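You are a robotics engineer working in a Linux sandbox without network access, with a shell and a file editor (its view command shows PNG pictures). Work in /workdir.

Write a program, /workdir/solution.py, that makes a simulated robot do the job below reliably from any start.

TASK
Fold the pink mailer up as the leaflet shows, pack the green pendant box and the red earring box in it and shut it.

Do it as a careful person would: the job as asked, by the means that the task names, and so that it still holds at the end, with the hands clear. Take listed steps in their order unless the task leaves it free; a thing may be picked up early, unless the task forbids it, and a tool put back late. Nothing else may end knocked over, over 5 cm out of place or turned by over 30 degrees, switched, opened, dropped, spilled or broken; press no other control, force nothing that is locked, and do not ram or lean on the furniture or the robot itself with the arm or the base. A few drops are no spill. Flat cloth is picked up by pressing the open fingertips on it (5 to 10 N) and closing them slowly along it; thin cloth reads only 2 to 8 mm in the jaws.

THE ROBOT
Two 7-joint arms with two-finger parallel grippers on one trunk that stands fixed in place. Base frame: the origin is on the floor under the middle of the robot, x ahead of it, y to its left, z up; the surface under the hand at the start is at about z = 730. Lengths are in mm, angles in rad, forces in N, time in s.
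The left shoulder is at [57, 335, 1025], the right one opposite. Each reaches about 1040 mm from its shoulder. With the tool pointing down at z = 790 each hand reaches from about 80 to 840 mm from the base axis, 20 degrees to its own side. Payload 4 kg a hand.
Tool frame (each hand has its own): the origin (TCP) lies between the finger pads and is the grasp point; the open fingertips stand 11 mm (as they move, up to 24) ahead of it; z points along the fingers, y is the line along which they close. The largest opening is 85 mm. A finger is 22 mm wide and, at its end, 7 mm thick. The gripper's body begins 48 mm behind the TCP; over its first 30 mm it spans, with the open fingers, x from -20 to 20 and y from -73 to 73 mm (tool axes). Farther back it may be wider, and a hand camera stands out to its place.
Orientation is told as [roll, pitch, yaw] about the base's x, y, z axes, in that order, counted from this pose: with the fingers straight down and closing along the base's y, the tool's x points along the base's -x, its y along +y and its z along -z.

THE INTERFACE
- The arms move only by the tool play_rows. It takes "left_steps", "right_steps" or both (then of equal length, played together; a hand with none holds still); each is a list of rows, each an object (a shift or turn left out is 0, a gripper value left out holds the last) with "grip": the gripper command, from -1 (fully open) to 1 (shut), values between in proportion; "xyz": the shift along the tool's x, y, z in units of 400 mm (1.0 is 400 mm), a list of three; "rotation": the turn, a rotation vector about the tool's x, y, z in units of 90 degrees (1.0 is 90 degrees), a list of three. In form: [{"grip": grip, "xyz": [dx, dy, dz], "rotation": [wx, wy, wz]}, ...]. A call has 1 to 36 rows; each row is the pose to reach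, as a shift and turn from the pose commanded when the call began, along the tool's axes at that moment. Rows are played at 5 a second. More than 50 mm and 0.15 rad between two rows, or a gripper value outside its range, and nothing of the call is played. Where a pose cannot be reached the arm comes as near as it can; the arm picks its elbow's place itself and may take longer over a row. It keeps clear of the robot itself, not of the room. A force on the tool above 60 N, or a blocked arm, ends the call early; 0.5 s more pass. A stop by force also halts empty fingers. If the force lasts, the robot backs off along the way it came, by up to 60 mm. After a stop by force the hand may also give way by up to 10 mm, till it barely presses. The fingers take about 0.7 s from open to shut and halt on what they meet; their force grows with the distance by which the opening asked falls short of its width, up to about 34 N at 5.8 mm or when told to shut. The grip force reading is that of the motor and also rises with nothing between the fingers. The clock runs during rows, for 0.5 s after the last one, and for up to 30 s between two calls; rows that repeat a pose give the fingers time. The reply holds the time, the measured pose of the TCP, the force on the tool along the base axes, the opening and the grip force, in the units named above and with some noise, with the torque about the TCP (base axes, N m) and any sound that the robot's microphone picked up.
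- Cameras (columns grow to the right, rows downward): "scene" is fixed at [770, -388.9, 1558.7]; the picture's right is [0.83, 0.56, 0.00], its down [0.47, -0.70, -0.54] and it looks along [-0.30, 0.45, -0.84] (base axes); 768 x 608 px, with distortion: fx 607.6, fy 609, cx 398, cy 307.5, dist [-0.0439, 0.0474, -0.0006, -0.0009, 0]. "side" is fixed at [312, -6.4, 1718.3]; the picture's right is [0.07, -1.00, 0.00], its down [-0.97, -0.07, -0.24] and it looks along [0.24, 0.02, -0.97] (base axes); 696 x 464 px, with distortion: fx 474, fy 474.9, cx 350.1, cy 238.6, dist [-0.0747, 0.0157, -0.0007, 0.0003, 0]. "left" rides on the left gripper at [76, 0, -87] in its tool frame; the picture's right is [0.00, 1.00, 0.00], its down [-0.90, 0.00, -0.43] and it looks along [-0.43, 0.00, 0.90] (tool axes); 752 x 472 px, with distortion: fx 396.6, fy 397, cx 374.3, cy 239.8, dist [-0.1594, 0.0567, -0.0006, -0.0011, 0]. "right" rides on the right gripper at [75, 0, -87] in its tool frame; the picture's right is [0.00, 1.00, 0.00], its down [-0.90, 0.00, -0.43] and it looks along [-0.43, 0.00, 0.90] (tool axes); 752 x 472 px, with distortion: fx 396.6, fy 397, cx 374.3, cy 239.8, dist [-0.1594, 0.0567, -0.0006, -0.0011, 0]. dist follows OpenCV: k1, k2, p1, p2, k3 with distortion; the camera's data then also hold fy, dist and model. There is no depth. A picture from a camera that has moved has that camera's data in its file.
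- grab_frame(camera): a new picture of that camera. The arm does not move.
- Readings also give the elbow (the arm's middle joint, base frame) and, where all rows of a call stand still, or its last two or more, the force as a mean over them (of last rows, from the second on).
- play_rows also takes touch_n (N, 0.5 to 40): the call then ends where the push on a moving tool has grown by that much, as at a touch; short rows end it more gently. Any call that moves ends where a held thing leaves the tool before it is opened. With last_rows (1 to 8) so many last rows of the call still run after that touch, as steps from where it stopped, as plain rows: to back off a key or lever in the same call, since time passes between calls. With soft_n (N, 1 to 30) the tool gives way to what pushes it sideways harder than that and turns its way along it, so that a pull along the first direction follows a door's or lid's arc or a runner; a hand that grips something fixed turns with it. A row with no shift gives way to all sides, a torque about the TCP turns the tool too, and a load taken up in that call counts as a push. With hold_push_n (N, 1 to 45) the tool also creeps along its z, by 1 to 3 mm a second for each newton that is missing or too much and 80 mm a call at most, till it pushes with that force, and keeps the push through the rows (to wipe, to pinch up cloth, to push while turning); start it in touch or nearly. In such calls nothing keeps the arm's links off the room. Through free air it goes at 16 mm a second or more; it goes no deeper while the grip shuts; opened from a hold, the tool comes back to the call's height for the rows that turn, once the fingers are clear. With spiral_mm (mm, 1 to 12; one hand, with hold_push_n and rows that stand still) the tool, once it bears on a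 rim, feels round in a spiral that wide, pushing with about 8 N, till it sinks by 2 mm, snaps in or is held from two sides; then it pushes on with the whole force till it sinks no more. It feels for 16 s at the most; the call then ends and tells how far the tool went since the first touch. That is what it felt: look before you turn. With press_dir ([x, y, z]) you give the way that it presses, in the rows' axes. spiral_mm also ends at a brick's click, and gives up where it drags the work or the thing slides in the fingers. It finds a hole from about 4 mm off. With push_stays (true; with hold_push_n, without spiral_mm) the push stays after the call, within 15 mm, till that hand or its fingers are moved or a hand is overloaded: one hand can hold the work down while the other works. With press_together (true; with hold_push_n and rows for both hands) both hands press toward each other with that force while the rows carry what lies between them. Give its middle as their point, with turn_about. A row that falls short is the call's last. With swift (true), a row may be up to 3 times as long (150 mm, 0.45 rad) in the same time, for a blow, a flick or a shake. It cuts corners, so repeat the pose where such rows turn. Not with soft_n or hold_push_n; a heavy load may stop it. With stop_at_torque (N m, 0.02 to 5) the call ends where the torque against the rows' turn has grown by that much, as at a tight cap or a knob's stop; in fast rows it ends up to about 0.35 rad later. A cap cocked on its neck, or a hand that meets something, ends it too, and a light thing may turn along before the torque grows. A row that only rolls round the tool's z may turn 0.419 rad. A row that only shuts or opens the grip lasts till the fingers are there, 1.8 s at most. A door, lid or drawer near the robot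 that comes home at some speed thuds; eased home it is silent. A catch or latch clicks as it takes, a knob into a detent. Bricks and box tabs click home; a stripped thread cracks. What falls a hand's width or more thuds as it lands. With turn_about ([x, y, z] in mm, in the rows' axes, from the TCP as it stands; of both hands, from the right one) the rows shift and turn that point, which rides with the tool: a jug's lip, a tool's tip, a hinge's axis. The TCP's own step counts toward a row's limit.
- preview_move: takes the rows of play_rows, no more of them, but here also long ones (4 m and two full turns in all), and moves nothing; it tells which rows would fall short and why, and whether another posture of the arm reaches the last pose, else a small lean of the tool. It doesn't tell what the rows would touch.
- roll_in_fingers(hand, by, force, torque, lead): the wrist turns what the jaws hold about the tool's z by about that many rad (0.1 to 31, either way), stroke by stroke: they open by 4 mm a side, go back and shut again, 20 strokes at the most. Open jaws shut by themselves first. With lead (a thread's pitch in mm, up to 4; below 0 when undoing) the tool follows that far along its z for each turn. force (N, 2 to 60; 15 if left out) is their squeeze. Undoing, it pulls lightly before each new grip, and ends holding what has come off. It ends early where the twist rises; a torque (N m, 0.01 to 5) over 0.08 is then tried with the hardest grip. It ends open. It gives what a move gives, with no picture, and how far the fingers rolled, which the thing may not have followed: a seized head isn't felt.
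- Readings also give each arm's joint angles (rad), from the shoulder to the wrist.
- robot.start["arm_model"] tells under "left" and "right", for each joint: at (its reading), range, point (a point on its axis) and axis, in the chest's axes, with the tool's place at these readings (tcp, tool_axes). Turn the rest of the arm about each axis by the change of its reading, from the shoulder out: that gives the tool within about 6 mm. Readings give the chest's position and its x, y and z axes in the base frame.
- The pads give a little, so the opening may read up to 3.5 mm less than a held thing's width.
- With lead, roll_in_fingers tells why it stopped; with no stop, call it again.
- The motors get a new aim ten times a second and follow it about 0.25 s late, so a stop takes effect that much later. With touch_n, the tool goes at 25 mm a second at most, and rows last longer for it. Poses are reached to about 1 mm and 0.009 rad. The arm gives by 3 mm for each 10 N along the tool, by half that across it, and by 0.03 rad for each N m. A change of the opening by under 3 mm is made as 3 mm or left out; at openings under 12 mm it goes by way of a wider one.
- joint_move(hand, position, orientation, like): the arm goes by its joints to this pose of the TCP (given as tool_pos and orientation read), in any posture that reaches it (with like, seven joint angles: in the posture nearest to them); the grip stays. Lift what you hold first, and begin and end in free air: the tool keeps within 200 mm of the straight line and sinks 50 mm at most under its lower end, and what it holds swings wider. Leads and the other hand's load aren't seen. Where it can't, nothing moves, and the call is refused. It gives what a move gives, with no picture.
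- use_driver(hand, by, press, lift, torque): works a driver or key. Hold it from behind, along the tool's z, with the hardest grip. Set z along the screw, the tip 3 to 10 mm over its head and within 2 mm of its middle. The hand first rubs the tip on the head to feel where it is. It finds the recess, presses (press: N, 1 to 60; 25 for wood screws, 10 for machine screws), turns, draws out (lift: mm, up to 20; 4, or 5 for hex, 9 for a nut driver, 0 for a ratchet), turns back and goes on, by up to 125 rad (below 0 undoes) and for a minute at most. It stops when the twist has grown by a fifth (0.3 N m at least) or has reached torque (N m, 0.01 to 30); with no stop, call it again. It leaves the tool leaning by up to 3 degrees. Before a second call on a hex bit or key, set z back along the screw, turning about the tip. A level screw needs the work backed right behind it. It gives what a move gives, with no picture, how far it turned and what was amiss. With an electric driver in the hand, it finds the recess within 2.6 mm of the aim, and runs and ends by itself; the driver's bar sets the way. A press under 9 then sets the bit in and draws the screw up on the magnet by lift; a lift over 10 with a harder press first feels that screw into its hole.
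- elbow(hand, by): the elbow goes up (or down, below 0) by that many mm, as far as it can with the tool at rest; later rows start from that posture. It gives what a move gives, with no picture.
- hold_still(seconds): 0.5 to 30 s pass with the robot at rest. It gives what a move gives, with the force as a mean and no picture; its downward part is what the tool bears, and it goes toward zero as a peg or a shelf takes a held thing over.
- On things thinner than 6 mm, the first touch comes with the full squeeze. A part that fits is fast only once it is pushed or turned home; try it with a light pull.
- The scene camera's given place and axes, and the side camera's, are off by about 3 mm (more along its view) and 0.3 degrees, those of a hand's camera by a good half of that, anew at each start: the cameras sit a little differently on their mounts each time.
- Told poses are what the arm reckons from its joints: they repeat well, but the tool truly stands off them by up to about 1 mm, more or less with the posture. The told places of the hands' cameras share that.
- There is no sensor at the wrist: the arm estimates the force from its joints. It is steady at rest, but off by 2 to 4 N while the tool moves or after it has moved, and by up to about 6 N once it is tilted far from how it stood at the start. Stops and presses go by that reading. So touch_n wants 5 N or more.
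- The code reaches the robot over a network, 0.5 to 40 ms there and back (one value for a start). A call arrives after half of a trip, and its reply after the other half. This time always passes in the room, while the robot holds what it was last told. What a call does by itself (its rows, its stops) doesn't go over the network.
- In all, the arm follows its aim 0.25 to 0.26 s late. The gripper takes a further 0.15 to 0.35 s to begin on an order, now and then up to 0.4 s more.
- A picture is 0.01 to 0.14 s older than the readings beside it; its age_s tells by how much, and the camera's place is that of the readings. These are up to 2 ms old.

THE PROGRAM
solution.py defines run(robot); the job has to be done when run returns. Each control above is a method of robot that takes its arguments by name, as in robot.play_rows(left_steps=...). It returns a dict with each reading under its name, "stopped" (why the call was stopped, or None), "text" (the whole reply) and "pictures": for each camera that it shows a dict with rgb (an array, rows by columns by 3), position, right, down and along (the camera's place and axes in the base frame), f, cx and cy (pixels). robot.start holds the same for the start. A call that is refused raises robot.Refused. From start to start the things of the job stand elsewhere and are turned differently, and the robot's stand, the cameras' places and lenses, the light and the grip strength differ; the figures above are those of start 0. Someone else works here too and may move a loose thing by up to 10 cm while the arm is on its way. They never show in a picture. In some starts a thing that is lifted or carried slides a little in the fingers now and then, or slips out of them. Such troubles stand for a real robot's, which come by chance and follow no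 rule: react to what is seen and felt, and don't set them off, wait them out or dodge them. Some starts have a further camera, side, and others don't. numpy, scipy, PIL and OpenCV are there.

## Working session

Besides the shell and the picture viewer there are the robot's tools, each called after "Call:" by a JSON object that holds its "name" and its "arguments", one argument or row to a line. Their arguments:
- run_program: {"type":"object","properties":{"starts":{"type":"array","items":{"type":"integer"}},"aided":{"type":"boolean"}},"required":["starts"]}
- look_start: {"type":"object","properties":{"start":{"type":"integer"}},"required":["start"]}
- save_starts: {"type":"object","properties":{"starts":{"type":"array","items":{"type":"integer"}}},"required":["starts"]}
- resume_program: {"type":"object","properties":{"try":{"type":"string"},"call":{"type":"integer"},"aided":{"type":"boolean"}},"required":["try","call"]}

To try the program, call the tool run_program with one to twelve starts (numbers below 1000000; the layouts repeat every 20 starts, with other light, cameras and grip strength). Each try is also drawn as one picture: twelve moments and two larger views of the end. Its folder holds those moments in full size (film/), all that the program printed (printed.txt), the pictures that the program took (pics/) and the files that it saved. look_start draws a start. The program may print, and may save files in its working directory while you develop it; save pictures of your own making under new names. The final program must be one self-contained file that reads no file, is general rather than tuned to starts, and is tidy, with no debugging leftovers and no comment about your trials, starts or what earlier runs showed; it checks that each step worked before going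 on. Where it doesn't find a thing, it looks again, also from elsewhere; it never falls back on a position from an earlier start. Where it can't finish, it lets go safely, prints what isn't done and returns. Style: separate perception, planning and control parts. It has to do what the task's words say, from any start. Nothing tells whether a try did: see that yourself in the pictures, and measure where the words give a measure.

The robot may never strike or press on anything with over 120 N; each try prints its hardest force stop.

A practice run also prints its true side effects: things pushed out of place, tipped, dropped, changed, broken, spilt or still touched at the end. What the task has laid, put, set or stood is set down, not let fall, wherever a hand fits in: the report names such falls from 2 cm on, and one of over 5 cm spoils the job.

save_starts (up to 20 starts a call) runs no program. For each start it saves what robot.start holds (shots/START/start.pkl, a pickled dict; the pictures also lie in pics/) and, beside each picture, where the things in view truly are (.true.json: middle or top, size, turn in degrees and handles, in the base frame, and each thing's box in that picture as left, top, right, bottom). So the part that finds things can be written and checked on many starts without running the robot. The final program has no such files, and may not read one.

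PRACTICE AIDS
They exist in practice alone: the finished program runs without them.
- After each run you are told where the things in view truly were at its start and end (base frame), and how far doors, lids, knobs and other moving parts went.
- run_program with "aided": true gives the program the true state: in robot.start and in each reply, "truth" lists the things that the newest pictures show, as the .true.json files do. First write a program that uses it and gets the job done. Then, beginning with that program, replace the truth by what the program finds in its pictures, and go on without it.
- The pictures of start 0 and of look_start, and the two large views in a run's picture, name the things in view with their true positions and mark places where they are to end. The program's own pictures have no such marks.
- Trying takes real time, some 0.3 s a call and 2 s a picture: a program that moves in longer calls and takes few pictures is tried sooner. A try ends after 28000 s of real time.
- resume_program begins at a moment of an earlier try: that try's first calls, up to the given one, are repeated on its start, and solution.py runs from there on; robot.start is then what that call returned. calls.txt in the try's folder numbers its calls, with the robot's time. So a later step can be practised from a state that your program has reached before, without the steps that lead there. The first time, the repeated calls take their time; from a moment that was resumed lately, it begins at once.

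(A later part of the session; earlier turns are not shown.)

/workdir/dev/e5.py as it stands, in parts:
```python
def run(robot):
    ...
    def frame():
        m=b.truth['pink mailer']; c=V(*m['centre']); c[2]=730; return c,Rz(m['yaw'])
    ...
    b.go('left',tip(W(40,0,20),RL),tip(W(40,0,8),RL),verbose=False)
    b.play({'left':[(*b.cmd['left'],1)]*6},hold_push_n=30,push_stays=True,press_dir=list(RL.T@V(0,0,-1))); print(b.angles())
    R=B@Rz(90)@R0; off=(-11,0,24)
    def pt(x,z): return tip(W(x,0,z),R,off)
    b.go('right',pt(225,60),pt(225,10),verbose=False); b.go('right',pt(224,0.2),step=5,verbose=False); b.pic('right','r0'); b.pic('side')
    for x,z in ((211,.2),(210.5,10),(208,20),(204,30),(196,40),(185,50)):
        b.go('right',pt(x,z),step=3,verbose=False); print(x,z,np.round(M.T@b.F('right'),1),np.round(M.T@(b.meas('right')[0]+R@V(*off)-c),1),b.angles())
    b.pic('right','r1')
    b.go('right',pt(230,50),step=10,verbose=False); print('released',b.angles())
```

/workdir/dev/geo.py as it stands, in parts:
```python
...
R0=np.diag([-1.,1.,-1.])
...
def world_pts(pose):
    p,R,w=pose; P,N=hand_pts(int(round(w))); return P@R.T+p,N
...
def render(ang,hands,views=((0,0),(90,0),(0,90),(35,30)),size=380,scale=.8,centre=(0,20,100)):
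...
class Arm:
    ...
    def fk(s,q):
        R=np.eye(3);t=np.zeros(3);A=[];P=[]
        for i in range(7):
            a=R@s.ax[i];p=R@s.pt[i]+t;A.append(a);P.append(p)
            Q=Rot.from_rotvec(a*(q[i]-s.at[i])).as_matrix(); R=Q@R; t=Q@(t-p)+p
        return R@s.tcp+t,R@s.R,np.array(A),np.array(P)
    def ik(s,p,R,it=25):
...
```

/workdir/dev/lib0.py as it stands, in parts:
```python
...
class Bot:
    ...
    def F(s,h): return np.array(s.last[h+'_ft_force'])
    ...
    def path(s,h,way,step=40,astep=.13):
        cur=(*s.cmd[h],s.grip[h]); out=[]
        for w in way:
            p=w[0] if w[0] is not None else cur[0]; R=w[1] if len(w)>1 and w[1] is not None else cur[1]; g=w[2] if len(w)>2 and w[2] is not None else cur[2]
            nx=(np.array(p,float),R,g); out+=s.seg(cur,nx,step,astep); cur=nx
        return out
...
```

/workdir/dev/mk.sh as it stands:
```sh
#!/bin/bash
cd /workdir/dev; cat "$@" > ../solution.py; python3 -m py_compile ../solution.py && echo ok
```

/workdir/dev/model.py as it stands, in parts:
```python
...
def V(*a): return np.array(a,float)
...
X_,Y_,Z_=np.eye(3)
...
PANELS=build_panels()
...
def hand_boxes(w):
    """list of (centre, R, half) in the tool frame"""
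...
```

```bash
cd /workdir/dev; tail -5 ../runs/009_start18/calls.txt | cut -c1-150
cat > a_head.py <<'E'
"""Folds a card mailer, packs two small boxes into it and shuts it.

Lengths are in mm, angles in degrees, forces in N. All work is done in the bench frame: x to the robot's
right, y away from it, z up from the table. The mailer's own frame has the same axes when it lies square
with its lid away from the robot, and its origin under the middle of its floor.
"""
import cv2
import numpy as np
from scipy import ndimage, optimize
from scipy.spatial.transform import Rotation

TABLE_HEIGHT = 730.0
TO_BENCH = np.array([[0.0, -1.0, 0.0], [1.0, 0.0, 0.0], [0.0, 0.0, 1.0]])
LEFT, RIGHT = "left", "right"
OTHER = {LEFT: RIGHT, RIGHT: LEFT}
SIGN = {LEFT: -1, RIGHT: 1}


class Trouble(Exception):
    """A step that could not be done."""


def vec(*values):
    return np.array(values, float)


def cos(degrees):
    return np.cos(np.radians(degrees))


def sin(degrees):
    return np.sin(np.radians(degrees))


def turn(axis, degrees):
    """The rotation by so many degrees about a unit axis."""
    x, y, z = axis
    cross = np.array([[0.0, -z, y], [z, 0.0, -x], [-y, x, 0.0]])
    return np.eye(3) + sin(degrees) * cross + (1 - cos(degrees)) * cross @ cross


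def spin(degrees):
    return turn((0, 0, 1), degrees)


def from_base(point):
    return TO_BENCH @ np.asarray(point, float) - vec(0, 0, TABLE_HEIGHT)

E
cat > b_pose.py <<'E'

# ---------------------------------------------------------------- hand poses

DOWN = np.array([[0.0, -1.0, 0.0], [-1.0, 0.0, 0.0], [0.0, 0.0, -1.0]])
FULL_OPENING = 85.0


def tip_reach(opening):
    """How far the fingertips stand ahead of the TCP."""
    return np.sqrt(57.15 ** 2 - (opening / 2 - 5.7) ** 2) - 32.9


def leaning(lean):
    size = np.hypot(*lean)
    return turn((-lean[1] / size, lean[0] / size, 0), size) if size > 1e-6 else np.eye(3)


class Pose:
    """A hand's pose, told by the point between its fingertips.

    twist: the turn about the fingers; at 0 they close along x and the camera is on the robot's side.
    lean: the way (x, y) in which the hand's body leans from upright, as long as the angle.
    opening: the gap between the fingers; with squeeze they are told to shut on a thing that wide.
    """

    def __init__(self, tip, twist, lean=(0, 0), opening=0.0, squeeze=False):
        self.tip, self.twist, self.lean = vec(*tip), float(twist), vec(*lean)
        self.opening, self.squeeze = float(opening), squeeze

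    @classmethod
    def of_tool(cls, hand, tcp, axes, opening):
        body = -axes[:, 2]
        sideways = np.hypot(*body[:2])
        lean = body[:2] / max(sideways, 1e-9) * np.degrees(np.arctan2(sideways, body[2]))
        upright = leaning(lean).T @ axes @ DOWN.T
        twist = np.degrees(np.arctan2(upright[1, 0], upright[0, 0]))
        return cls(tcp + axes[:, 2] * tip_reach(opening), in_range(hand, twist), lean, opening)

    @property
    def axes(self):
        return leaning(self.lean) @ spin(self.twist) @ DOWN

    @property
    def tcp(self):
        return self.tip - self.axes[:, 2] * tip_reach(self.opening)

    def but(self, **changes):
        return Pose(**{**vars(self), **changes})

    def shifted(self, x=0.0, y=0.0, z=0.0):
        return self.but(tip=self.tip + vec(x, y, z))

    def at_height(self, z):
        return self.but(tip=(*self.tip[:2], z))

    def backed(self, distance):
        return self.but(tip=self.tip - distance * self.axes[:, 2])

    def mirrored(self, sign):
        """The right hand's pose as it is for sign 1, the left hand's counterpart for sign -1."""
        return self.but(tip=self.tip * (sign, 1, 1), twist=self.twist * sign, lean=self.lean * (sign, 1))

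    def toward(self, other, share):
        def mix(name):
            return getattr(self, name) * (1 - share) + getattr(other, name) * share
        return Pose(mix("tip"), mix("twist"), mix("lean"), mix("opening"), other.squeeze)


def in_range(hand, twist):
    """The same twist within the turns that this hand's wrist can make."""
    middle = -137 * SIGN[hand]
    return (twist - middle + 180) % 360 - 180 + middle

E
cat > d_ctl.py <<'E'

# ---------------------------------------------------------------- control

ROWS_PER_CALL = 36


class Hands:
    """Moves the two hands along poses in the bench frame and keeps their readings."""

    def __init__(self, robot):
        self.robot = robot
        self.reading = robot.start
        self.aim = {hand: self.measured(hand) for hand in SIGN}

    def measured(self, hand):
        turned = Rotation.from_euler("xyz", self.reading[hand + "_orientation"]).as_matrix()
        axes = TO_BENCH @ turned @ np.diag([-1.0, 1.0, -1.0])
        return Pose.of_tool(hand, from_base(self.reading[hand + "_tool_pos"]), axes, self.opening(hand))

    def opening(self, hand):
        return float(np.clip(self.reading[hand + "_width"], 0, FULL_OPENING))

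    def force(self, hand):
        return TO_BENCH @ np.asarray(self.reading[hand + "_ft_force"], float)

    def resync(self, hand):
        """Takes the place that the hand has reached as its aim."""
        aim, real = self.aim[hand], self.measured(hand)
        tip = real.tcp + real.axes[:, 2] * tip_reach(aim.opening)
        self.aim[hand] = real.but(tip=tip, opening=aim.opening, squeeze=aim.squeeze)

    def rows(self, hand, poses):
        tcp, axes = self.aim[hand].tcp, self.aim[hand].axes
        return [{"xyz": (axes.T @ (pose.tcp - tcp) / 400).tolist(),
                 "rotation": (Rotation.from_matrix(axes.T @ pose.axes).as_rotvec() / (np.pi / 2)).tolist(),
                 "grip": 1.0 if pose.squeeze else float(np.clip(1 - 2 * pose.opening / FULL_OPENING, -1, 1))}
                for pose in poses]

    def play(self, poses, **options):
        """Plays equally long lists of poses, one for each moving hand; tells why it ended early, or None."""
        for first in range(0, len(next(iter(poses.values()))), ROWS_PER_CALL):
            batch = {hand: some[first:first + ROWS_PER_CALL] for hand, some in poses.items()}
            steps = {hand + "_steps": self.rows(hand, some) for hand, some in batch.items()}
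            self.reading = self.robot.play_rows(**steps, **options)
            ended = self.reading["stopped"] or ("out of reach" if "out of reach" in self.reading["text"] else None)
            for hand, some in batch.items():
                self.aim[hand] = some[-1]
                if ended or "hold_push_n" in options:
                    self.resync(hand)
            if ended:
                return ended
        return None

    def move_both(self, ways, pace=45.0, turning=8.0, **options):
        """Takes each hand through its list of poses, in step, by at most pace mm and turning degrees a row."""
        last = {hand: self.aim[hand] for hand in ways}
        poses = {hand: [] for hand in ways}
        for index in range(max(len(way) for way in ways.values())):
            goal = {hand: way[min(index, len(way) - 1)] for hand, way in ways.items()}
            count = max(rows_between(last[hand], goal[hand], pace, turning) for hand in ways)
            for hand in ways:
                poses[hand] += [last[hand].toward(goal[hand], (row + 1) / count) for row in range(count)]
            last = goal
        return self.play(poses, **options)

    def move(self, hand, *way, **options):
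        return self.move_both({hand: way}, **options)

    def press(self, hand, force):
        """Presses straight down with that force, which stays until the hand is moved."""
        aim = self.aim[hand]
        self.play({hand: [aim] * 8}, hold_push_n=force, push_stays=True, press_dir=(-aim.axes[2]).tolist())

    def wait(self, seconds):
        self.reading = self.robot.hold_still(seconds=seconds)


def rows_between(start, end, pace, turning):
    angle = np.hypot(abs(end.twist - start.twist), np.linalg.norm(end.lean - start.lean))
    shift = np.linalg.norm(end.tip - start.tip) / pace
    swing = (np.linalg.norm(end.tip - start.tip) + 24 * np.radians(angle) + abs(end.opening - start.opening) / 5) / 48
    return max(1, int(np.ceil(max(shift, swing, angle / turning) - 1e-6)))

E
cat > dev_truth.py <<'E'

import pickle, time
SHORT={'front wall':'front','back wall':'back','lid':'lid','tuck flap':'flap'}
for _s in('left','right'):
    for _a,_b in(('front ear','front ear'),('back ear','back ear'),('outer wall','outer'),('wall top','top'),('inner wall','inner'),('lid wing','wing')): SHORT[f'{_s} {_a}']=f'{_s} {_b}'
class Spy:
    """wraps the robot, remembers the truth"""
    def __init__(s,robot):
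        s.r=robot; s.start=robot.start; s.Refused=robot.Refused; s.truth={}; s.fresh={}; s.n=0; s.note(robot.start)
    def note(s,r):
        t=r.get('truth')
        if t:
            if isinstance(t,dict): t=t.get('things',[])
            s.fresh={x['name']:x for x in t}; s.truth.update(s.fresh)
        if 't' in r: s.t=r['t']
        return r
    def __getattr__(s,n):
        f=getattr(s.r,n)
        def g(**k):
            r=s.note(f(**k)); s.n+=1
            if n!='preview_move':
                ex=[l[:160] for l in r.get('text','').split('\n') if any(w in l for w in('sound','short','reach','click'))]
                if r.get('stopped') or ex: print(f'  #{s.n} {n}:',(r.get('stopped') or '')[:100],ex or '')
            return r
        return g
    def angles(s,src=None): return {SHORT[n[12:]]:t['now'] for n,t in (src or s.truth).items() if n[12:] in SHORT and n.startswith('pink mailer')}
    def place(s,n='pink mailer'):
        t=s.truth[n]; return (*from_base(t['centre'])[:2],t['yaw']+90)
    def line(s):
        ab=lambda n:''.join(w[0] for w in n.split()).upper() if ' ' in n else n
        fr=s.angles(s.fresh); m=s.truth['pink mailer']
        return ' '.join(f"{ab(n)}={a:.0f}{'' if n in fr else '?'}" for n,a in sorted(s.angles().items()) if abs(a)>1.5)+' |%.0f %.0f %.0f'%s.place()+(f" tilt{m['tilt']}" if m['tilt'] else '')+('' if 'pink mailer' in s.fresh else '?')
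    def pic(s,cam,name=None):
        p=s.grab_frame(camera=cam)['pictures'][cam]
        if name: cv2.imwrite(name+'.png',p['rgb'][...,::-1]); pickle.dump((p,s.truth),open(name+'.pkl','wb'))
        return p
def put(place,pose):
    R=spin(place[2]); return pose.but(tip=R@pose.tip+vec(place[0],place[1],0),twist=pose.twist+place[2],lean=R[:2,:2]@pose.lean)
E
cat > t1.py <<'E'
def run(robot):
    r=Spy(robot); h=Hands(r); r.pic('side'); pl=r.place(); print(r.line(),h.aim[RIGHT].twist,h.aim[LEFT].twist)
    P=lambda x,y,z: put(pl,Pose((x,y,z),0,(35,0)))
    def show(n): print(n,np.round(h.force(RIGHT),1),r.line())
    h.move(RIGHT,h.aim[RIGHT].shifted(z=60),P(130,-80,100),P(115,-30,100),P(115,-35,16)); r.pic('side'); show('ready')
    for x,y in((115,-65),(108,-80),(98,-92),(88,-98)):
        h.move(RIGHT,P(x,y,16),pace=8); show((x,y))
    h.wait(8); show('held')
    h.move(RIGHT,P(105,-75,16),P(115,-35,16),pace=12); show('released')
    h.move(RIGHT,P(75,-35,40),pace=12)
    for y,z in((-70,40),(-90,32),(-98,24)):
        h.move(RIGHT,P(75,y,z),pace=8); show((y,z))
    h.move(RIGHT,P(75,-70,50),P(75,-35,50),pace=12); show('released')
    h.move(RIGHT,P(75,-70,40),P(75,-90,32),P(75,-98,24),pace=12); h.wait(10); show('held')
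    h.move(RIGHT,P(75,-70,50),P(75,-35,50),pace=12); show('released')
E
./mk.sh a_head.py b_pose.py d_ctl.py dev_truth.py t1.py
```

```text
24 64.0 s play_rows
25 64.1 s grab_frame
26 64.1 s grab_frame
27 66.9 s play_rows
28 77.4 s hold_still
ok
```

Call:
{"name": "resume_program", "arguments": {
  "try": "009_start18",
  "call": 27,
  "aided": true
}}

```text
start 18: the program ran to its end; ended at 107 s after 17 calls; force stops 0; side effects: order mailer is still touched; picture: runs/013_start18/film.png
truly, at the start (base frame, mm): pink mailer middle [426.0, 125.0, 731.0], turned -84.0 degrees; green pendant box middle [702.0, -121.0, 740.0], turned -113.0 degrees; pink mailer inside top [430.0, 125.0, 733.0], turned -84.0 degrees; red earring box middle [562.0, -76.0, 741.0], turned -82.0 degrees; pink mailer left back ear middle [500.0, 237.0, 731.0], turned to 0.0 degrees (shut 90.0, open 0.0); pink mailer back wall middle [512.0, 134.0, 731.0], turned to -0.0 degrees (shut 90.0, open 0.0); pink mailer left lid wing middle [586.0, 238.0, 731.0], turned to 0.0 degrees (shut 90.0, open 0.0); pink mailer left outer wall middle [414.0, 240.0, 731.0], turned to -0.0 degrees (shut 90.0, open 0.0); pink mailer left wall top middle [410.0, 276.0, 731.0], turned to 0.0 degrees (shut 90.0, open 0.0); pink mailer lid middle [596.0, 143.0, 731.0], turned to -0.0 degrees (shut 90.0, open 0.0); pink mailer left inner wall middle [406.0, 311.0, 731.0], turned to 0.0 degrees (shut 90.0, open 0.0); folded teal t-shirt middle [515.0, -252.0, 760.0], turned -89.0 degrees; pink mailer left front ear middle [330.0, 219.0, 731.0], turned to -0.0 degrees (shut 90.0, open 0.0); pink mailer right back ear middle [521.0, 31.0, 731.0], turned to 0.0 degrees (shut 90.0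, open 0.0); pink mailer tuck flap middle [677.0, 151.0, 731.0], turned to -0.0 degrees (shut 90.0, open 0.0); pink mailer front wall middle [340.0, 116.0, 731.0], turned to 0.0 degrees (shut 90.0, open 0.0)
truly, at the end (base frame, mm): pink mailer middle [429.0, 124.0, 731.0], turned -85.0 degrees; green pendant box middle [702.0, -121.0, 740.0], turned -113.0 degrees; pink mailer inside top [433.0, 125.0, 733.0], turned -85.0 degrees; red earring box middle [562.0, -76.0, 741.0], turned -82.0 degrees; pink mailer right front ear middle [357.0, 14.0, 748.0], turned to -1.5 degrees (shut 90.0, open 0.0); pink mailer back wall middle [515.0, 131.0, 732.0], turned to 0.1 degrees (shut 90.0, open 0.0); pink mailer right outer wall middle [438.0, 9.0, 732.0], turned to 0.1 degrees (shut 90.0, open 0.0); pink mailer front wall middle [348.0, 118.0, 749.0], turned to 32.4 degrees (shut 90.0, open 0.0); pink mailer right wall top middle [441.0, -27.0, 732.0], turned to -0.1 degrees (shut 90.0, open 0.0); pink mailer left outer wall middle [420.0, 240.0, 732.0], turned to 0.1 degrees (shut 90.0, open 0.0); pink mailer right inner wall middle [444.0, -62.0, 732.0], turned to -0.1 degrees (shut 90.0, open 0.0); pink mailer left back ear middle [506.0, 234.0, 732.0], turned to 0.1 degrees (shut 90.0, open 0.0); pink mailer right back ear middle [522.0, 28.0, 732.0], turned to 0.1 degrees (shut 90.0, open 0.0); pink mailer left front ear middle [341.0, 221.0, 748.0], turned to -0.9 degrees (shut 90.0, open 0.0); pink mailer left wall top middle [417.0, 276.0, 732.0], turned to -0.0 degrees (shut 90.0, open 0.0); pink mailer lid middle [600.0, 138.0, 732.0], turned to -0.1 degrees (shut 90.0, open 0.0)
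truly, parts that move: pink mailer left back ear turns from 90 (shut) to 0 (open) degrees: 0 at the start, 0 to 0.1 on the way, 0.1 at the end; pink mailer back wall turns from 90 (shut) to 0 (open) degrees: -0 at the start, -0 to 0.1 on the way, 0.1 at the end; pink mailer left lid wing turns from 90 (shut) to 0 (open) degrees: 0 at the start, 0 to 0 on the way, 0 at the end; pink mailer left outer wall turns from 90 (shut) to 0 (open) degrees: -0 at the start, -0 to 0.1 on the way, 0.1 at the end; pink mailer left wall top turns from 90 (shut) to 0 (open) degrees: 0 at the start, 0 to 0 on the way, -0 at the end; pink mailer lid turns from 90 (shut) to 0 (open) degrees: -0 at the start, -0.1 to -0 on the way, -0.1 at the end; pink mailer left inner wall turns from 90 (shut) to 0 (open) degrees: 0 at the start, 0 to 0 on the way, 0 at the end; pink mailer left front ear turns from 90 (shut) to 0 (open) degrees: -0 at the start, -0.9 to -0 on the way, -0.9 at the end
front=72 |-124 431 6 5.75073465113519 186.07920924902805
ready [-1.1 -0.3  2. ] front=72 |-124 431 6
(115, -65) [0.3 6.  0.1] front=59 RFE=-10 |-124 430 6
(108, -80) [0.5 4.  1.9] front=23 RFE=-2 |-125 429 5
(98, -92) [-1.5  2.1  3.1] front=15 |-125 429 5
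(88, -98) [ 0.7 -1.3  3. ] front=12 |-125 429 5
held [ 0.8 -0.5  2.8] front=12 |-124 429 5
released [ 1.6 -1.7  0.4] front=32 |-124 429 5
(-70, 40) [-1.3  1.4  0.7] front=32 |-124 429 5
(-90, 32) [0.5 0.4 0.6] front=32 |-124 429 5
(-98, 24) [-0.4  1.4  1.9] front=20 |-124 429 5
released [-0.4 -0.6  1.6] front=32 |-124 429 5
held [0.5 0.  3. ] front=20 |-124 429 5
released [0.2 0.6 2.7] front=32 |-124 429 5
```

```bash
cd /workdir/dev
python3 - <<'E'
from geo import *
import numpy as np
for h,sg in(('left',1),('right',-1)):
    a=Arm(h); print(h,np.round(a.rng,2).tolist())
    for x in(200,350,500,700):
        row=[]
        for y in(-150,0,150,300,450):
            a=Arm(h); p0=a.tcp.copy(); p=V(x,y,770)
            for k in range(1,11): e,m=a.ik(p0+(p-p0)*k/10,turn(Z_,sg*13.5*k)@R0)
            q=a.q; j=np.degrees(q[6]); lo,hi=np.degrees(a.rng[6])
            # twist grows as j7 falls or rises
            c,R,A,P=a.fk(q); d=A[6][2]
            r=sorted([sg*135+(lo-j)*d,sg*135+(hi-j)*d]); row.append(f'[{r[0]:4.0f},{r[1]:4.0f}] j6={np.degrees(q[5]):4.0f} e={e:.0f}')
        print(x,' '.join(row))
E
grep -h -i -m3 -A3 "short\|reach" ../runs/012_start18/printed.txt | cut -c1-900 | tail -12
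```

```text
left [[-3.05, 3.05], [-2.2, 2.2], [-3.05, 3.05], [0.03, 2.53], [-3.05, 3.05], [-2.04, 2.04], [-3.05, 3.05]]
200 [ -91, 259] j6=  43 e=0 [ -92, 258] j6=  26 e=0 [-142, 208] j6=  70 e=0 [ -99, 250] j6=  54 e=138 [ -49, 301] j6=  63 e=64
350 [ -74, 276] j6=  52 e=0 [ -72, 278] j6=  37 e=0 [ -63, 287] j6=  25 e=0 [ -44, 306] j6=  19 e=0 [ -17, 333] j6=  23 e=0
500 [ -58, 292] j6=  66 e=0 [ -55, 295] j6=  51 e=0 [ -46, 304] j6=  42 e=0 [ -31, 319] j6=  39 e=0 [ -13, 337] j6=  41 e=0
700 [ -32, 316] j6=  89 e=65 [ -29, 321] j6=  84 e=0 [ -26, 324] j6=  70 e=0 [ -16, 334] j6=  66 e=0 [  -2, 348] j6=  68 e=0
right [[-3.05, 3.05], [-2.2, 2.2], [-3.05, 3.05], [0.03, 2.53], [-3.05, 3.05], [-2.04, 2.04], [-3.05, 3.05]]
200 [-208, 142] j6=  68 e=0 [-280,  70] j6=  22 e=0 [-275,  75] j6=  40 e=0 [-274,  76] j6=  62 e=0 [-275,  73] j6=  90 e=58
350 [-314,  36] j6=  20 e=0 [-300,  50] j6=  32 e=0 [-291,  59] j6=  48 e=0 [-287,  63] j6=  73 e=0 [-284,  61] j6=  86 e=97
500 [-326,  24] j6=  37 e=0 [-313,  37] j6=  47 e=0 [-304,  46] j6=  63 e=0 [-302,  47] j6=  91 e=35 [-289,  49] j6=  79 e=160
700 [-335,  15] j6=  66 e=0 [-326,  24] j6=  82 e=0 [-316,  32] j6=  89 e=65 [-304,  33] j6=  79 e=162 [-288,  28] j6=  67 e=274
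#2 t=33.8 right p=[ 434.5 -157.4  875.9] err=[-19.2 -43.7 111.9] aerr=3.7 F=[ 0.6 -0.9 -0.4] w=0.0  ['right hand out of reach, approached as far as the arm can: row 5 (row 5: joint 6, 7 at its end (1 is at the shoulder); short by 39.0 mm and 0.035 rad)']
t: 33.8
left_tool_pos: [432.2, 89.7, 755.3]
left_orientation: [0.356, 0.002, -3.039]
--
right hand out of reach, approached as far as the arm can: row 5 (row 5: joint 6, 7 at its end (1 is at the shoulder); short by 39.0 mm and 0.035 rad)
right joints allow a turn about the tool's z of: [6.283, 0.0]
chest position: [-0.4, 0.0, 1024.6]
chest axes: [[1.0, 0.0001, 0.0005], [-0.0001, 1.0, 0.0], [-0.0005, 0.0, 1.0]]
right hand would fall short: row 19, 21, 22, 23, 24, 25, 26, 27, 28, 29, 30 (row 19: joint 7 at its end (1 is at the shoulder); short by 6.0 mm and 0.0 rad; another posture of the arm reaches the last pose)
```

```bash
cd /workdir/dev; cat > replica.py <<'E'
"""My own rough MuJoCo model of the blank and two floating hands (bench frame), with the robot's API, for trying paths."""
import numpy as np, mujoco, pickle, cv2
from scipy.spatial.transform import Rotation as Rot
import model as Md, geo
TB=np.array([[0.,-1,0],[1,0,0],[0,0,1]]); ZT=np.array([0,0,730.])
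LEN=dict(front=160,back=160,lid=143,flap=133,ear=60,outer=110,top=102,inner=102,wing=96)
LONG={'front':'front wall','back':'back wall','lid':'lid','flap':'tuck flap','outer':'outer wall','top':'wall top','inner':'inner wall','wing':'lid wing','ear':'ear'}
def f(a): return ' '.join(f'{x:.6f}' for x in np.ravel(a))
def quat(R): return Rot.from_matrix(R).as_quat()[[3,0,1,2]]
def mat(q): return Rot.from_quat(np.array(q)[[1,2,3,0]]).as_matrix()
class Refused(Exception): pass
class Replica:
    Refused=Refused
    def __init__(s,place,K=2.8e-5,mu=.37,boxes=(),rev=-10,start=18):
        meshes='';s.K=K
        def geom(n,poly,tag=''):
            nonlocal meshes
            v=[(x,y,z) for x,y in poly for z in(0,2.6)]; meshes+=f'<mesh name="{n}{tag}" vertex="{f(np.array(v)/1e3)}"/>'
            return f'<geom name="{n}{tag}" type="mesh" mesh="{n}{tag}" density="190" contype="1" conaffinity="7"/>'
        def rect(n,x0,x1,y0,y1,tag): return f'<geom name="{n}{tag}" type="box" pos="{f(np.array([(x0+x1)/2,(y0+y1)/2,1.3])/1e3)}" size="{f(np.abs([x1-x0,y1-y0,2.6])/2e3)}" density="190" contype="1" conaffinity="7"/>'
        def body(n):
            par,piv,ax,poly=Md.PANELS[n]; k=n.split()[-1]; sg=-1 if n.startswith('left') else 1
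            if par is None:
                g='<freejoint name="floor"/>'+rect(n,-74.5,74.5,-54,54,'')
                for sg in(1,-1):
                    g+=rect(n,sg*79,sg*83,-54,54,f'#{sg}')
                    for a,b in((-54,-39),(-17,17),(39,54)): g+=rect(n,sg*74.5,sg*79,a,b,f'#{sg}{a}')
            else:
                g=f'<joint name="{n}" type="hinge" pos="{f(np.array([*piv,1.3])/1e3)}" axis="{ax[0]} {ax[1]} 0" range="{rev} 179" stiffness="{K*LEN[k]*57.3}" damping="{K*LEN[k]*57.3*.03}" armature="2e-5"/>'
                if k=='inner':
                    poly=[(x if abs(x)<200 else sg*217,y) for x,y in poly]; g+=rect(n,sg*217,sg*219,20,36,'#a')+rect(n,sg*217,sg*219,-20,-36,'#b')
                if k=='outer': poly=[(x if abs(x)>84 else sg*84.4,y) for x,y in poly]
                if k in('front','back'): poly=[(x,y if abs(y)!=54 else np.sign(y)*55.4) for x,y in poly]
                g+=geom(n,poly)
            return f'<body name="{n}">{g}'+''.join(body(c) for c,v in Md.PANELS.items() if v[0]==n)+'</body>'
        B=body('floor'); s.hb=Md.hand_boxes(85); half=(len([b for b in s.hb if b[3] in('pad','fing','knuck','foll','coup','drv')]))//2
        eq=''
        for h in('left','right'):
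            gs=['','','']
            for i,(c,R,hh,nm) in enumerate(s.hb):
                gs[(1+i//half) if nm in('pad','fing') else 0]+=f'<geom name="{h[0].upper()}.{nm}#{i}" type="box" size="{f(hh/1e3)}" pos="{f(c/1e3)}" quat="{f(quat(R if np.linalg.det(R)>0 else R*[1,-1,1]))}" mass="0" contype="2" conaffinity="4"/>'
            ine=lambda m,I:f'<inertial pos="0 0 0" mass="{m}" diaginertia="{I} {I} {I}"/>'
            B+=f'<body name="{h}" gravcomp="1">'+ine(1,.01)+''.join(f'<joint name="{h}{i}" type="slide" axis="{f(np.eye(3)[i])}" stiffness="{(3300,3300,3300)[i]}" damping="150" frictionloss="1"/>' for i in range(3))+f'<joint name="{h}r" type="ball" stiffness="33" damping="1.2"/>'+gs[0]
            for j,sg in((1,1),(2,-1)): B+=f'<body name="{h}f{j}" gravcomp="1">'+ine(.2,1e-3)+f'<joint name="{h}f{j}" type="slide" axis="0 {sg} 0" range="-0.0425 0" damping="100"/>{gs[j]}</body>'
            B+='</body>'; eq+=f'<joint joint1="{h}f1" joint2="{h}f2" solref="0.004 1" solimp="0.99 0.999 0.001"/>'
        s.boxes=boxes
        for n,sz,p in boxes: B+=f'<body name="{n}" pos="{p[0]/1e3} {p[1]/1e3} {sz[2]/2e3}" euler="0 0 {p[2]}"><freejoint/><geom name="{n}" type="box" size="{f(np.array(sz)/2e3)}" mass=".03" contype="1" conaffinity="7"/></body>'
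        xml=f'''<mujoco><option timestep="0.002" integrator="implicitfast" cone="elliptic" impratio="10"><flag multiccd="enable"/></option>
        <default><geom friction="{mu} .005 .0001" solref="0.004 1" solimp="0.97 0.995 0.0005"/><joint solreflimit="0.005 1"/></default><asset>{meshes}</asset>
        <worldbody><geom name="table" type="plane" size="2 2 .1" contype="4" conaffinity="3"/>{B}</worldbody><equality>{eq}</equality></mujoco>'''
        s.m=m=mujoco.MjModel.from_xml_string(xml); s.d=d=mujoco.MjData(m); s.half=half
        m.geom_sameframe[:]=0
        for b in range(m.nbody):
            if m.body(b).name.startswith(('left','right')) and ' ' not in m.body(b).name: m.body_bvhadr[b]=-1
        m.opt.disableflags|=mujoco.mjtDisableBit.mjDSBL_MIDPHASE
        d.qpos[:7]=[place[0]/1e3,place[1]/1e3,0,*quat(Md.turn((0,0,1),place[2]))]
        s.names=[n for n in Md.PANELS if n!='floor']; s.qa=np.array([m.joint(n).qposadr[0] for n in s.names]); s.rest=np.zeros(len(s.names)); s.peak=s.rest.copy()
        s.cmd={};s.w={};s.wc={};s.extra={};s.arm={};s.touch={};s.frames=[];s.warn={};s.startno=start
        for h,p in(('left',(-284,559,254)),('right',(200,505,264))):
            s.cmd[h]=(np.array(p,float),np.array([[0.,-1,0],[-1,0,0],[0,0,-1]])); s.w[h]=s.wc[h]=85.; s.extra[h]=np.zeros(3); s.arm[h]=geo.Arm(h,start); s.aim(h,*s.cmd[h]); a=m.joint(h+'0').qposadr[0]; d.qpos[a:a+7]=m.qpos_spring[a:a+7]
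        s.step(.3,{}); s.start=s.read()
    def save(s,fn): pickle.dump((s.d.qpos.copy(),s.m.qpos_spring.copy(),s.rest,s.peak,s.cmd,s.w,s.wc,s.extra,{h:a.q for h,a in s.arm.items()}),open(fn,'wb'))
    def load(s,fn):
        q,qs,s.rest,s.peak,s.cmd,s.w,s.wc,s.extra,aq=pickle.load(open(fn,'rb')); s.d.qpos[:]=q; s.m.qpos_spring[:]=qs
        for h in aq: s.arm[h].q=aq[h]
        s.step(.1,{}); s.start=s.read()
    def aim(s,h,p,R):
        a=s.m.joint(h+'0').qposadr[0]; s.m.qpos_spring[a:a+3]=(p+s.extra[h])/1e3; s.m.qpos_spring[a+3:a+7]=quat(R)
    def pose(s,h):
        a=s.m.joint(h+'0').qposadr[0]; return s.d.qpos[a:a+3]*1e3,mat(s.d.qpos[a+3:a+7])
    def width(s,h): return float(np.clip(85+2e3*s.d.joint(h+'f1').qpos[0],0,85))
    def force(s,h):
        a=s.m.joint(h+'0').qposadr[0]; return (s.d.qpos[a:a+3]-s.m.qpos_spring[a:a+3])*3300
    def step(s,T,goal,push=None):
        m,d=s.m,s.d; n=max(1,int(round(T/.01))); st={h:(*s.cmd[h],Rot.from_matrix(s.cmd[h][1].T@goal[h][1]).as_rotvec()) for h in goal}
        for i in range(1,n+1):
            for h in('left','right'):
                if h in goal: p,R,rv=st[h]; s.cmd[h]=(p+(goal[h][0]-p)*i/n,R@Rot.from_rotvec(rv*i/n).as_matrix())
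                if push and h in goal:
                    u=s.cmd[h][1]@push[1]; s.extra[h]=s.extra[h]+np.array([0,0,-1.])*np.clip((push[0]-s.force(h)[2])*3,-60,60)*.01
                if h in goal or i==1: s.aim(h,*s.cmd[h])
                w=s.width(h); s.wc[h]+=np.clip(s.w[h]-s.wc[h],-1.2,1.2); tgt=s.wc[h]-(6 if s.w[h]==0 and s.wc[h]<1 else 0)
                for j in'12': d.qfrc_applied[m.joint(h+'f'+j).dofadr[0]]=np.clip((tgt-w)*5.9,-34,34)
                if abs(w-getattr(s,'lw'+h,-9))>.3:
                    setattr(s,'lw'+h,w); g0=m.geom(f'{h[0].upper()}.pad#0').id
                    for k,(c,R,hh,nm) in enumerate(Md.hand_boxes(w)[:2*s.half]):
                        g=m.geom(f'{h[0].upper()}.{nm}#{k}').id
                        if nm in('pad','fing'): m.geom_pos[g][2]=c[2]/1e3
                        else: m.geom_pos[g]=c/1e3; m.geom_quat[g]=quat(R if np.linalg.det(R)>0 else R*[1,-1,1]); m.geom_size[g]=hh/1e3; m.geom_rbound[g]=np.linalg.norm(hh)/1e3
            th=np.degrees(d.qpos[s.qa]); up=np.maximum(.623*th-4.2-s.rest,0); dn=np.maximum(s.rest-th-np.maximum(9,.33*(s.peak-th)),0)
            s.rest=s.rest+(up-dn)*.01; s.peak=np.maximum(s.peak,s.rest); m.qpos_spring[s.qa]=np.radians(s.rest)
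            mujoco.mj_step(m,d,5)
            if i%5==0:
                acc={}; F=np.zeros(6)
                for k in range(d.ncon):
                    c=d.contact[k]; a,b=sorted(m.geom(g).name.split('#')[0] for g in c.geom)
                    if b=='table' and a[1]!='.': continue
                    mujoco.mj_contactForce(m,d,k,F); acc[a+'>'+b]=acc.get(a+'>'+b,0)+F[0]
                for k,v in acc.items():
                    if v>.15: s.touch[k]=max(s.touch.get(k,0),v)
    def angles(s): return dict(zip(s.names,np.degrees(s.d.qpos[s.qa])))
    def snap(s):
        p=s.d.qpos[:3]*1e3; R=mat(s.d.qpos[3:7]); Rz=Md.turn((0,0,1),Rot.from_matrix(R).as_euler('ZYX',degrees=True)[0])
        return s.angles(),[(R.T@(s.pose(h)[0]-p),R.T@s.pose(h)[1],s.width(h)) for h in('left','right')]
    def read(s,stopped=None):
        r={'t':s.d.time,'stopped':stopped,'text':'','pictures':{}}
        for h in('left','right'):
            p,R=s.pose(h); r[h+'_tool_pos']=TB.T@(p+ZT); r[h+'_orientation']=Rot.from_matrix(TB.T@R@geo.R0).as_euler('xyz'); r[h+'_width']=s.width(h); r[h+'_ft_force']=TB.T@s.force(h)
        R=mat(s.d.qpos[3:7]); T=[dict(name='pink mailer',centre=TB.T@(s.d.qpos[:3]*1e3+ZT),yaw=Rot.from_matrix(R).as_euler('ZYX',degrees=True)[0]-90,tilt=round(np.degrees(np.arccos(min(1,R[2,2])))))]
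        for n,a in s.angles().items(): w=n.split(); T.append(dict(name='pink mailer '+' '.join(w[:-1]+[LONG[w[-1]]]),now=a))
        for n,sz,p in s.boxes: b=s.d.body(n); R=b.xmat.reshape(3,3); T.append(dict(name=n,centre=TB.T@(b.xpos*1e3+ZT),yaw=np.degrees(np.arctan2(R[1,0],R[0,0]))-90,size=sz,tilt=round(np.degrees(np.arccos(min(1,R[2,2]))))))
        r['truth']=T; return r
    def note(s,k,v,low=True):
        if k not in s.warn or (v<s.warn[k])==low: s.warn[k]=round(float(v),2)
    def check(s,moved):
        for h in moved:
            p,R=s.cmd[h]; a=s.arm[h]; e,mg=a.ik(TB.T@(p+ZT),TB.T@R)
            if e>1: s.note(h[0]+' ik',e,False)
            if mg.min()<.06: s.note(f'{h[0]} j{mg.argmin()+1}',mg.min())
            dist=np.linalg.norm(a.P[5]-a.P[1])
            if dist>712: s.note(h[0]+' stretch',dist,False)
        W=[geo.world_pts((*s.cmd[h],s.width(h)))[0][::5] for h in('left','right')]
        if np.linalg.norm(s.cmd['left'][0]-s.cmd['right'][0])<330:
            g=geo.cKDTree(W[0]).query(W[1],distance_upper_bound=40)[0].min()
            if g<40: s.note('hands',g)
        for h,P in zip('lr',W):
            g=np.hypot(np.maximum(P[:,1]-130,0),np.maximum(np.abs(P[:,2]-158)-8,0)).min()
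            if g<25: s.note(h+' plate',g)
    def play_rows(s,left_steps=None,right_steps=None,hold_push_n=None,press_dir=(0,0,1),push_stays=False,touch_n=None,**kw):
        S={h:v for h,v in(('left',left_steps),('right',right_steps)) if v}; c0={}
        for h in S:
            if np.abs(s.extra[h]).max()>0: s.cmd[h]=(s.pose(h)[0].copy(),s.cmd[h][1]); s.extra[h]=np.zeros(3)
            c0[h]=s.cmd[h]
        F0={h:s.force(h) for h in S}
        for i in range(len(list(S.values())[0])):
            goal={}
            for h,v in S.items():
                p,R=c0[h]; goal[h]=(p+R@np.array(v[i]['xyz'])*400,R@Rot.from_rotvec(np.array(v[i]['rotation'])*np.pi/2).as_matrix()); s.w[h]=(1-v[i]['grip'])*42.5
                dp=np.linalg.norm(goal[h][0]-s.cmd[h][0]); da=Rot.from_matrix(goal[h][1].T@s.cmd[h][1]).magnitude()
                if dp>50*(3 if kw.get('swift') else 1) or da>(.45 if kw.get('swift') else .15): raise Refused(f'row {dp} {da}')
            if touch_n:
                h=list(S)[0]; n=int(np.ceil(dp/.5))+1; a,Ra=s.cmd[h]
                for k in range(1,n+1):
                    s.step(.02,{h:(a+(goal[h][0]-a)*k/n,goal[h][1])})
                    if np.linalg.norm(s.force(h)-F0[h])>touch_n: s.step(.5,{}); s.cmd[h]=(s.pose(h)[0].copy(),s.cmd[h][1]); s.step(.2,{}); return s.read('touch')
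            else: s.step(.2,goal,(hold_push_n,np.array(press_dir)) if hold_push_n else None)
            s.check(S)
            if max(np.linalg.norm(s.force(h)) for h in S)>60: return s.read('force')
        s.step(.5,{}); return s.read()
    def hold_still(s,seconds): s.step(seconds,{}); return s.read()
    def grab_frame(s,camera): r=s.read(); r['pictures']={camera:{}}; return r
    def report(s):
        t=' '.join(f'{k}:{v:.1f}' for k,v in s.touch.items())+(f'  !!{s.warn}' if s.warn else ''); s.touch={}; s.warn={}; return t
def film(frames,fn,view=(90,0),cols=5,size=300,scale=.75,centre=(0,40,110)):
    ims=[]
    for name,(ang,hands) in frames:
        im=geo.render(ang,hands,views=(view,),size=size,scale=scale,centre=np.array(centre)); cv2.putText(im,str(name),(4,14),0,.5,(0,0,200),1); ims.append(im)
    while len(ims)%cols: ims.append(ims[0]*0+255)
    cv2.imwrite(fn,np.vstack([np.hstack(ims[i:i+cols]) for i in range(0,len(ims),cols)]))
E
cat > c_plan.py <<'E'

# ---------------------------------------------------------------- planning

CARD = 2.6
HALF_FINGER = 11.0
WALL_HINGE, WALL = 54.0, 64.0
FLAP_HINGE, FLAP = 223.6, 56.9
CLEAR_HEIGHT = 150.0


def edge_lift(hinge, length, up_to=35):
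    """The way of an upright finger's face, as (distance from the floor's middle, height), that is pushed
    against the edge of a flat panel and takes it up by friction."""
    radius = length - 6.5
    way = [(hinge + length + 6, -0.5), (hinge + radius, -0.5)]
    return way + [(hinge + radius * cos(angle), radius * sin(angle)) for angle in np.linspace(0, up_to, 6)[1:]]


def on_wall(angle, radius=50.0):
    """(distance from the floor's middle, height) of a point on the outside of a wall folded that far."""
    return (WALL_HINGE + radius * cos(angle) + CARD / 2 * sin(angle),
            CARD / 2 + radius * sin(angle) - CARD / 2 * cos(angle))


def face_at(way_in, x, along, height, lean=0.0, side_lean=0.0):
    """Shut fingers outside the front (way_in 1) or the back (-1) wall, with their leading corner there."""
    pose = Pose((x, -way_in * along, height), -180, (side_lean, -way_in * lean))
    return pose.but(tip=pose.tip - way_in * HALF_FINGER * pose.axes[:, 0])


def side_hold():
    """The right hand's open fingertips on the flat right side, outside the sweep of the ears."""
    return Pose((140, 0, 8), -90, (28, 0), 76)


def front_wall_ways(x):
    lift = [face_at(1, x, *point) for point in edge_lift(WALL_HINGE, WALL)]
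    push = [face_at(1, x, 84, 40), face_at(1, x, 68, 46)]
    over = [face_at(1, x, *on_wall(angle)) for angle in (90, 105, 120, 135, 150)]
    return lift, push + over

E
cat > e_steps.py <<'E'

# ---------------------------------------------------------------- the job

class Job:
    def __init__(self, hands, eyes):
        self.hands, self.eyes = hands, eyes
        self.place = None

    def at(self, hand, pose):
        """A pose in the mailer's frame as that hand's pose in the bench frame."""
        x, y, yaw = self.place
        turned = spin(yaw)
        return pose.but(tip=turned @ pose.tip + vec(x, y, 0), twist=in_range(hand, pose.twist + yaw),
                        lean=turned[:2, :2] @ pose.lean)

    def follow(self, hand, poses, **options):
        return self.hands.move(hand, *[self.at(hand, pose) for pose in poses], **options)

    def travel(self, goals, height=CLEAR_HEIGHT):
        """Brings hands up, over and down to poses in the bench frame."""
        ways = {}
        for hand, goal in goals.items():
            start = self.hands.aim[hand]
            ways[hand] = [start.at_height(max(start.tip[2], height)), goal.at_height(max(goal.tip[2], height)), goal]
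        self.hands.move_both(ways)

    def hold_down(self, hand, pose, force):
        self.follow(hand, [pose.shifted(z=3)], pace=25)
        self.hands.press(hand, force)

    def lift_off(self, hand, height=25):
        self.hands.move(hand, self.hands.aim[hand].shifted(z=height), pace=15)
        self.hands.resync(hand)

    def fold_front_wall(self):
        holder = LEFT if self.place[2] > 12 else RIGHT
        pusher, sign = OTHER[holder], SIGN[holder]
        hold = side_hold().mirrored(sign)
        lift, fold = front_wall_ways(45 * sign)
        self.travel({holder: self.at(holder, hold.at_height(40)), pusher: self.at(pusher, lift[0].at_height(40))})
        self.hold_down(holder, hold, 42); self.show('held')
        self.follow(pusher, lift[:1], pace=12); self.show('down')
        self.follow(pusher, lift[1:2], pace=3); self.show('pressed')
        self.follow(pusher, lift[2:], pace=3); self.show('lifted')
        self.follow(pusher, fold[:3], pace=8); self.show('up')
        self.follow(pusher, fold[3:], pace=8)
        self.hands.wait(7); self.show('over')
        self.follow(pusher, fold[-2:0:-1] + [fold[1].at_height(90)], pace=15)
        self.lift_off(holder); self.show('done')

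E
sed -i 's/press_dir=(-aim.axes\[2\]).tolist())/press_dir=((vec(0, 0, 1) - aim.axes[2]) \/ np.linalg.norm(vec(0, 0, 1) - aim.axes[2])).tolist())/' d_ctl.py
cat > dev_job.py <<'E'
class DevJob(Job):
    frames=[]; quiet=()
    def __init__(s,robot):
        s.spy=Spy(robot); Job.__init__(s,Hands(s.spy),None); s.rep=hasattr(robot,'report')
    def look(s,cam='side'):
        s.spy.pic(cam); s.place=s.spy.place()
    def show(s,n):
        if s.rep: s.frames.append((n,s.spy.r.snap()))
        if s.quiet and n not in s.quiet: return
        R=spin(-s.place[2]); F=lambda h:'%.0f,%.0f,%.0f'%tuple(R@s.hands.force(h)); P=lambda h:'%.0f,%.0f,%.0f'%tuple(R@(s.hands.measured(h).tip-vec(*s.place[:2],0)))
        print(f"{n} #{s.spy.n} t{s.spy.t:.0f} L[{P(LEFT)}|{F(LEFT)}] R[{P(RIGHT)}|{F(RIGHT)}]",s.spy.line(),('\n      '+s.spy.r.report()) if s.rep else '')
E
cat > sim.py <<'E'
import sys,time,numpy as np; sys.path.insert(0,'/workdir/dev')
import replica as RP
def load(*extra):
    G={}; exec(compile(''.join(open('/workdir/dev/'+f).read() for f in('a_head.py','b_pose.py','c_plan.py','d_ctl.py','e_steps.py','dev_truth.py','dev_job.py')+extra),'sol','exec'),G); return G
E
cat > s1.py <<'E'
from sim import *
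G=load(); t=time.time(); r=RP.Replica((-125,426,6)); j=G['DevJob'](r); j.look(); j.fold_front_wall(); print(time.time()-t)
RP.film(j.frames,'/workdir/view/a.png',cols=4)
E
python3 s1.py
```

```text
held #4 t9 L[45,-135,40|-0,0,0] R[140,-0,7|-0,-0,42]  |-125 426 6 
      R.pad>right top:43.1
down #5 t11 L[45,-135,-0|-0,0,2] R[140,-0,7|-0,-0,42]  |-125 426 6 
      R.pad>right top:43.2 L.pad>table:1.6
pressed #6 t12 L[44,-126,0|-3,-12,2] R[140,1,7|1,2,42]  |-125 429 5 
      R.pad>right top:43.2 L.pad>table:6.6 L.pad>front:13.1  !!{'hands': 34.53}
lifted #7 t16 L[45,-114,33|-1,-6,2] R[141,1,7|2,3,42] front=33 |-125 433 4 
      L.pad>front:11.1 R.pad>right top:42.8 R.pad>right outer:5.1  !!{'hands': 35.27}
up #8 t18 L[45,-67,51|0,-4,-1] R[141,1,7|1,2,42] front=83 RO=-2 RT=2 |-125 434 3 
      L.pad>front:6.9 R.pad>right outer:7.0 R.pad>right top:38.9  !!{'hands': 37.76}
over #10 t27 L[45,-24,30|-1,-6,9] R[141,0,7|2,1,42] front=140 LFE=-5 RFE=-5 |-126 437 3 
      L.pad>front:12.1 R.pad>right outer:6.9 R.pad>right top:38.7 left front ear>left outer:3.2 floor>right front ear:37.9 floor>left front ear:37.8 right front ear>right outer:3.2  !!{'hands': 10.37}
done #12 t30 L[45,-79,90|-0,0,-0] R[141,0,32|-0,0,-0] front=83 |-126 437 3 
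      floor>right front ear:18.5 floor>left front ear:18.5 L.pad>front:8.2 right front ear>right outer:1.0 left front ear>left outer:1.1 R.pad>right outer:5.9 R.pad>right top:38.7  !!{'hands': 10.37}
14.837939023971558
```

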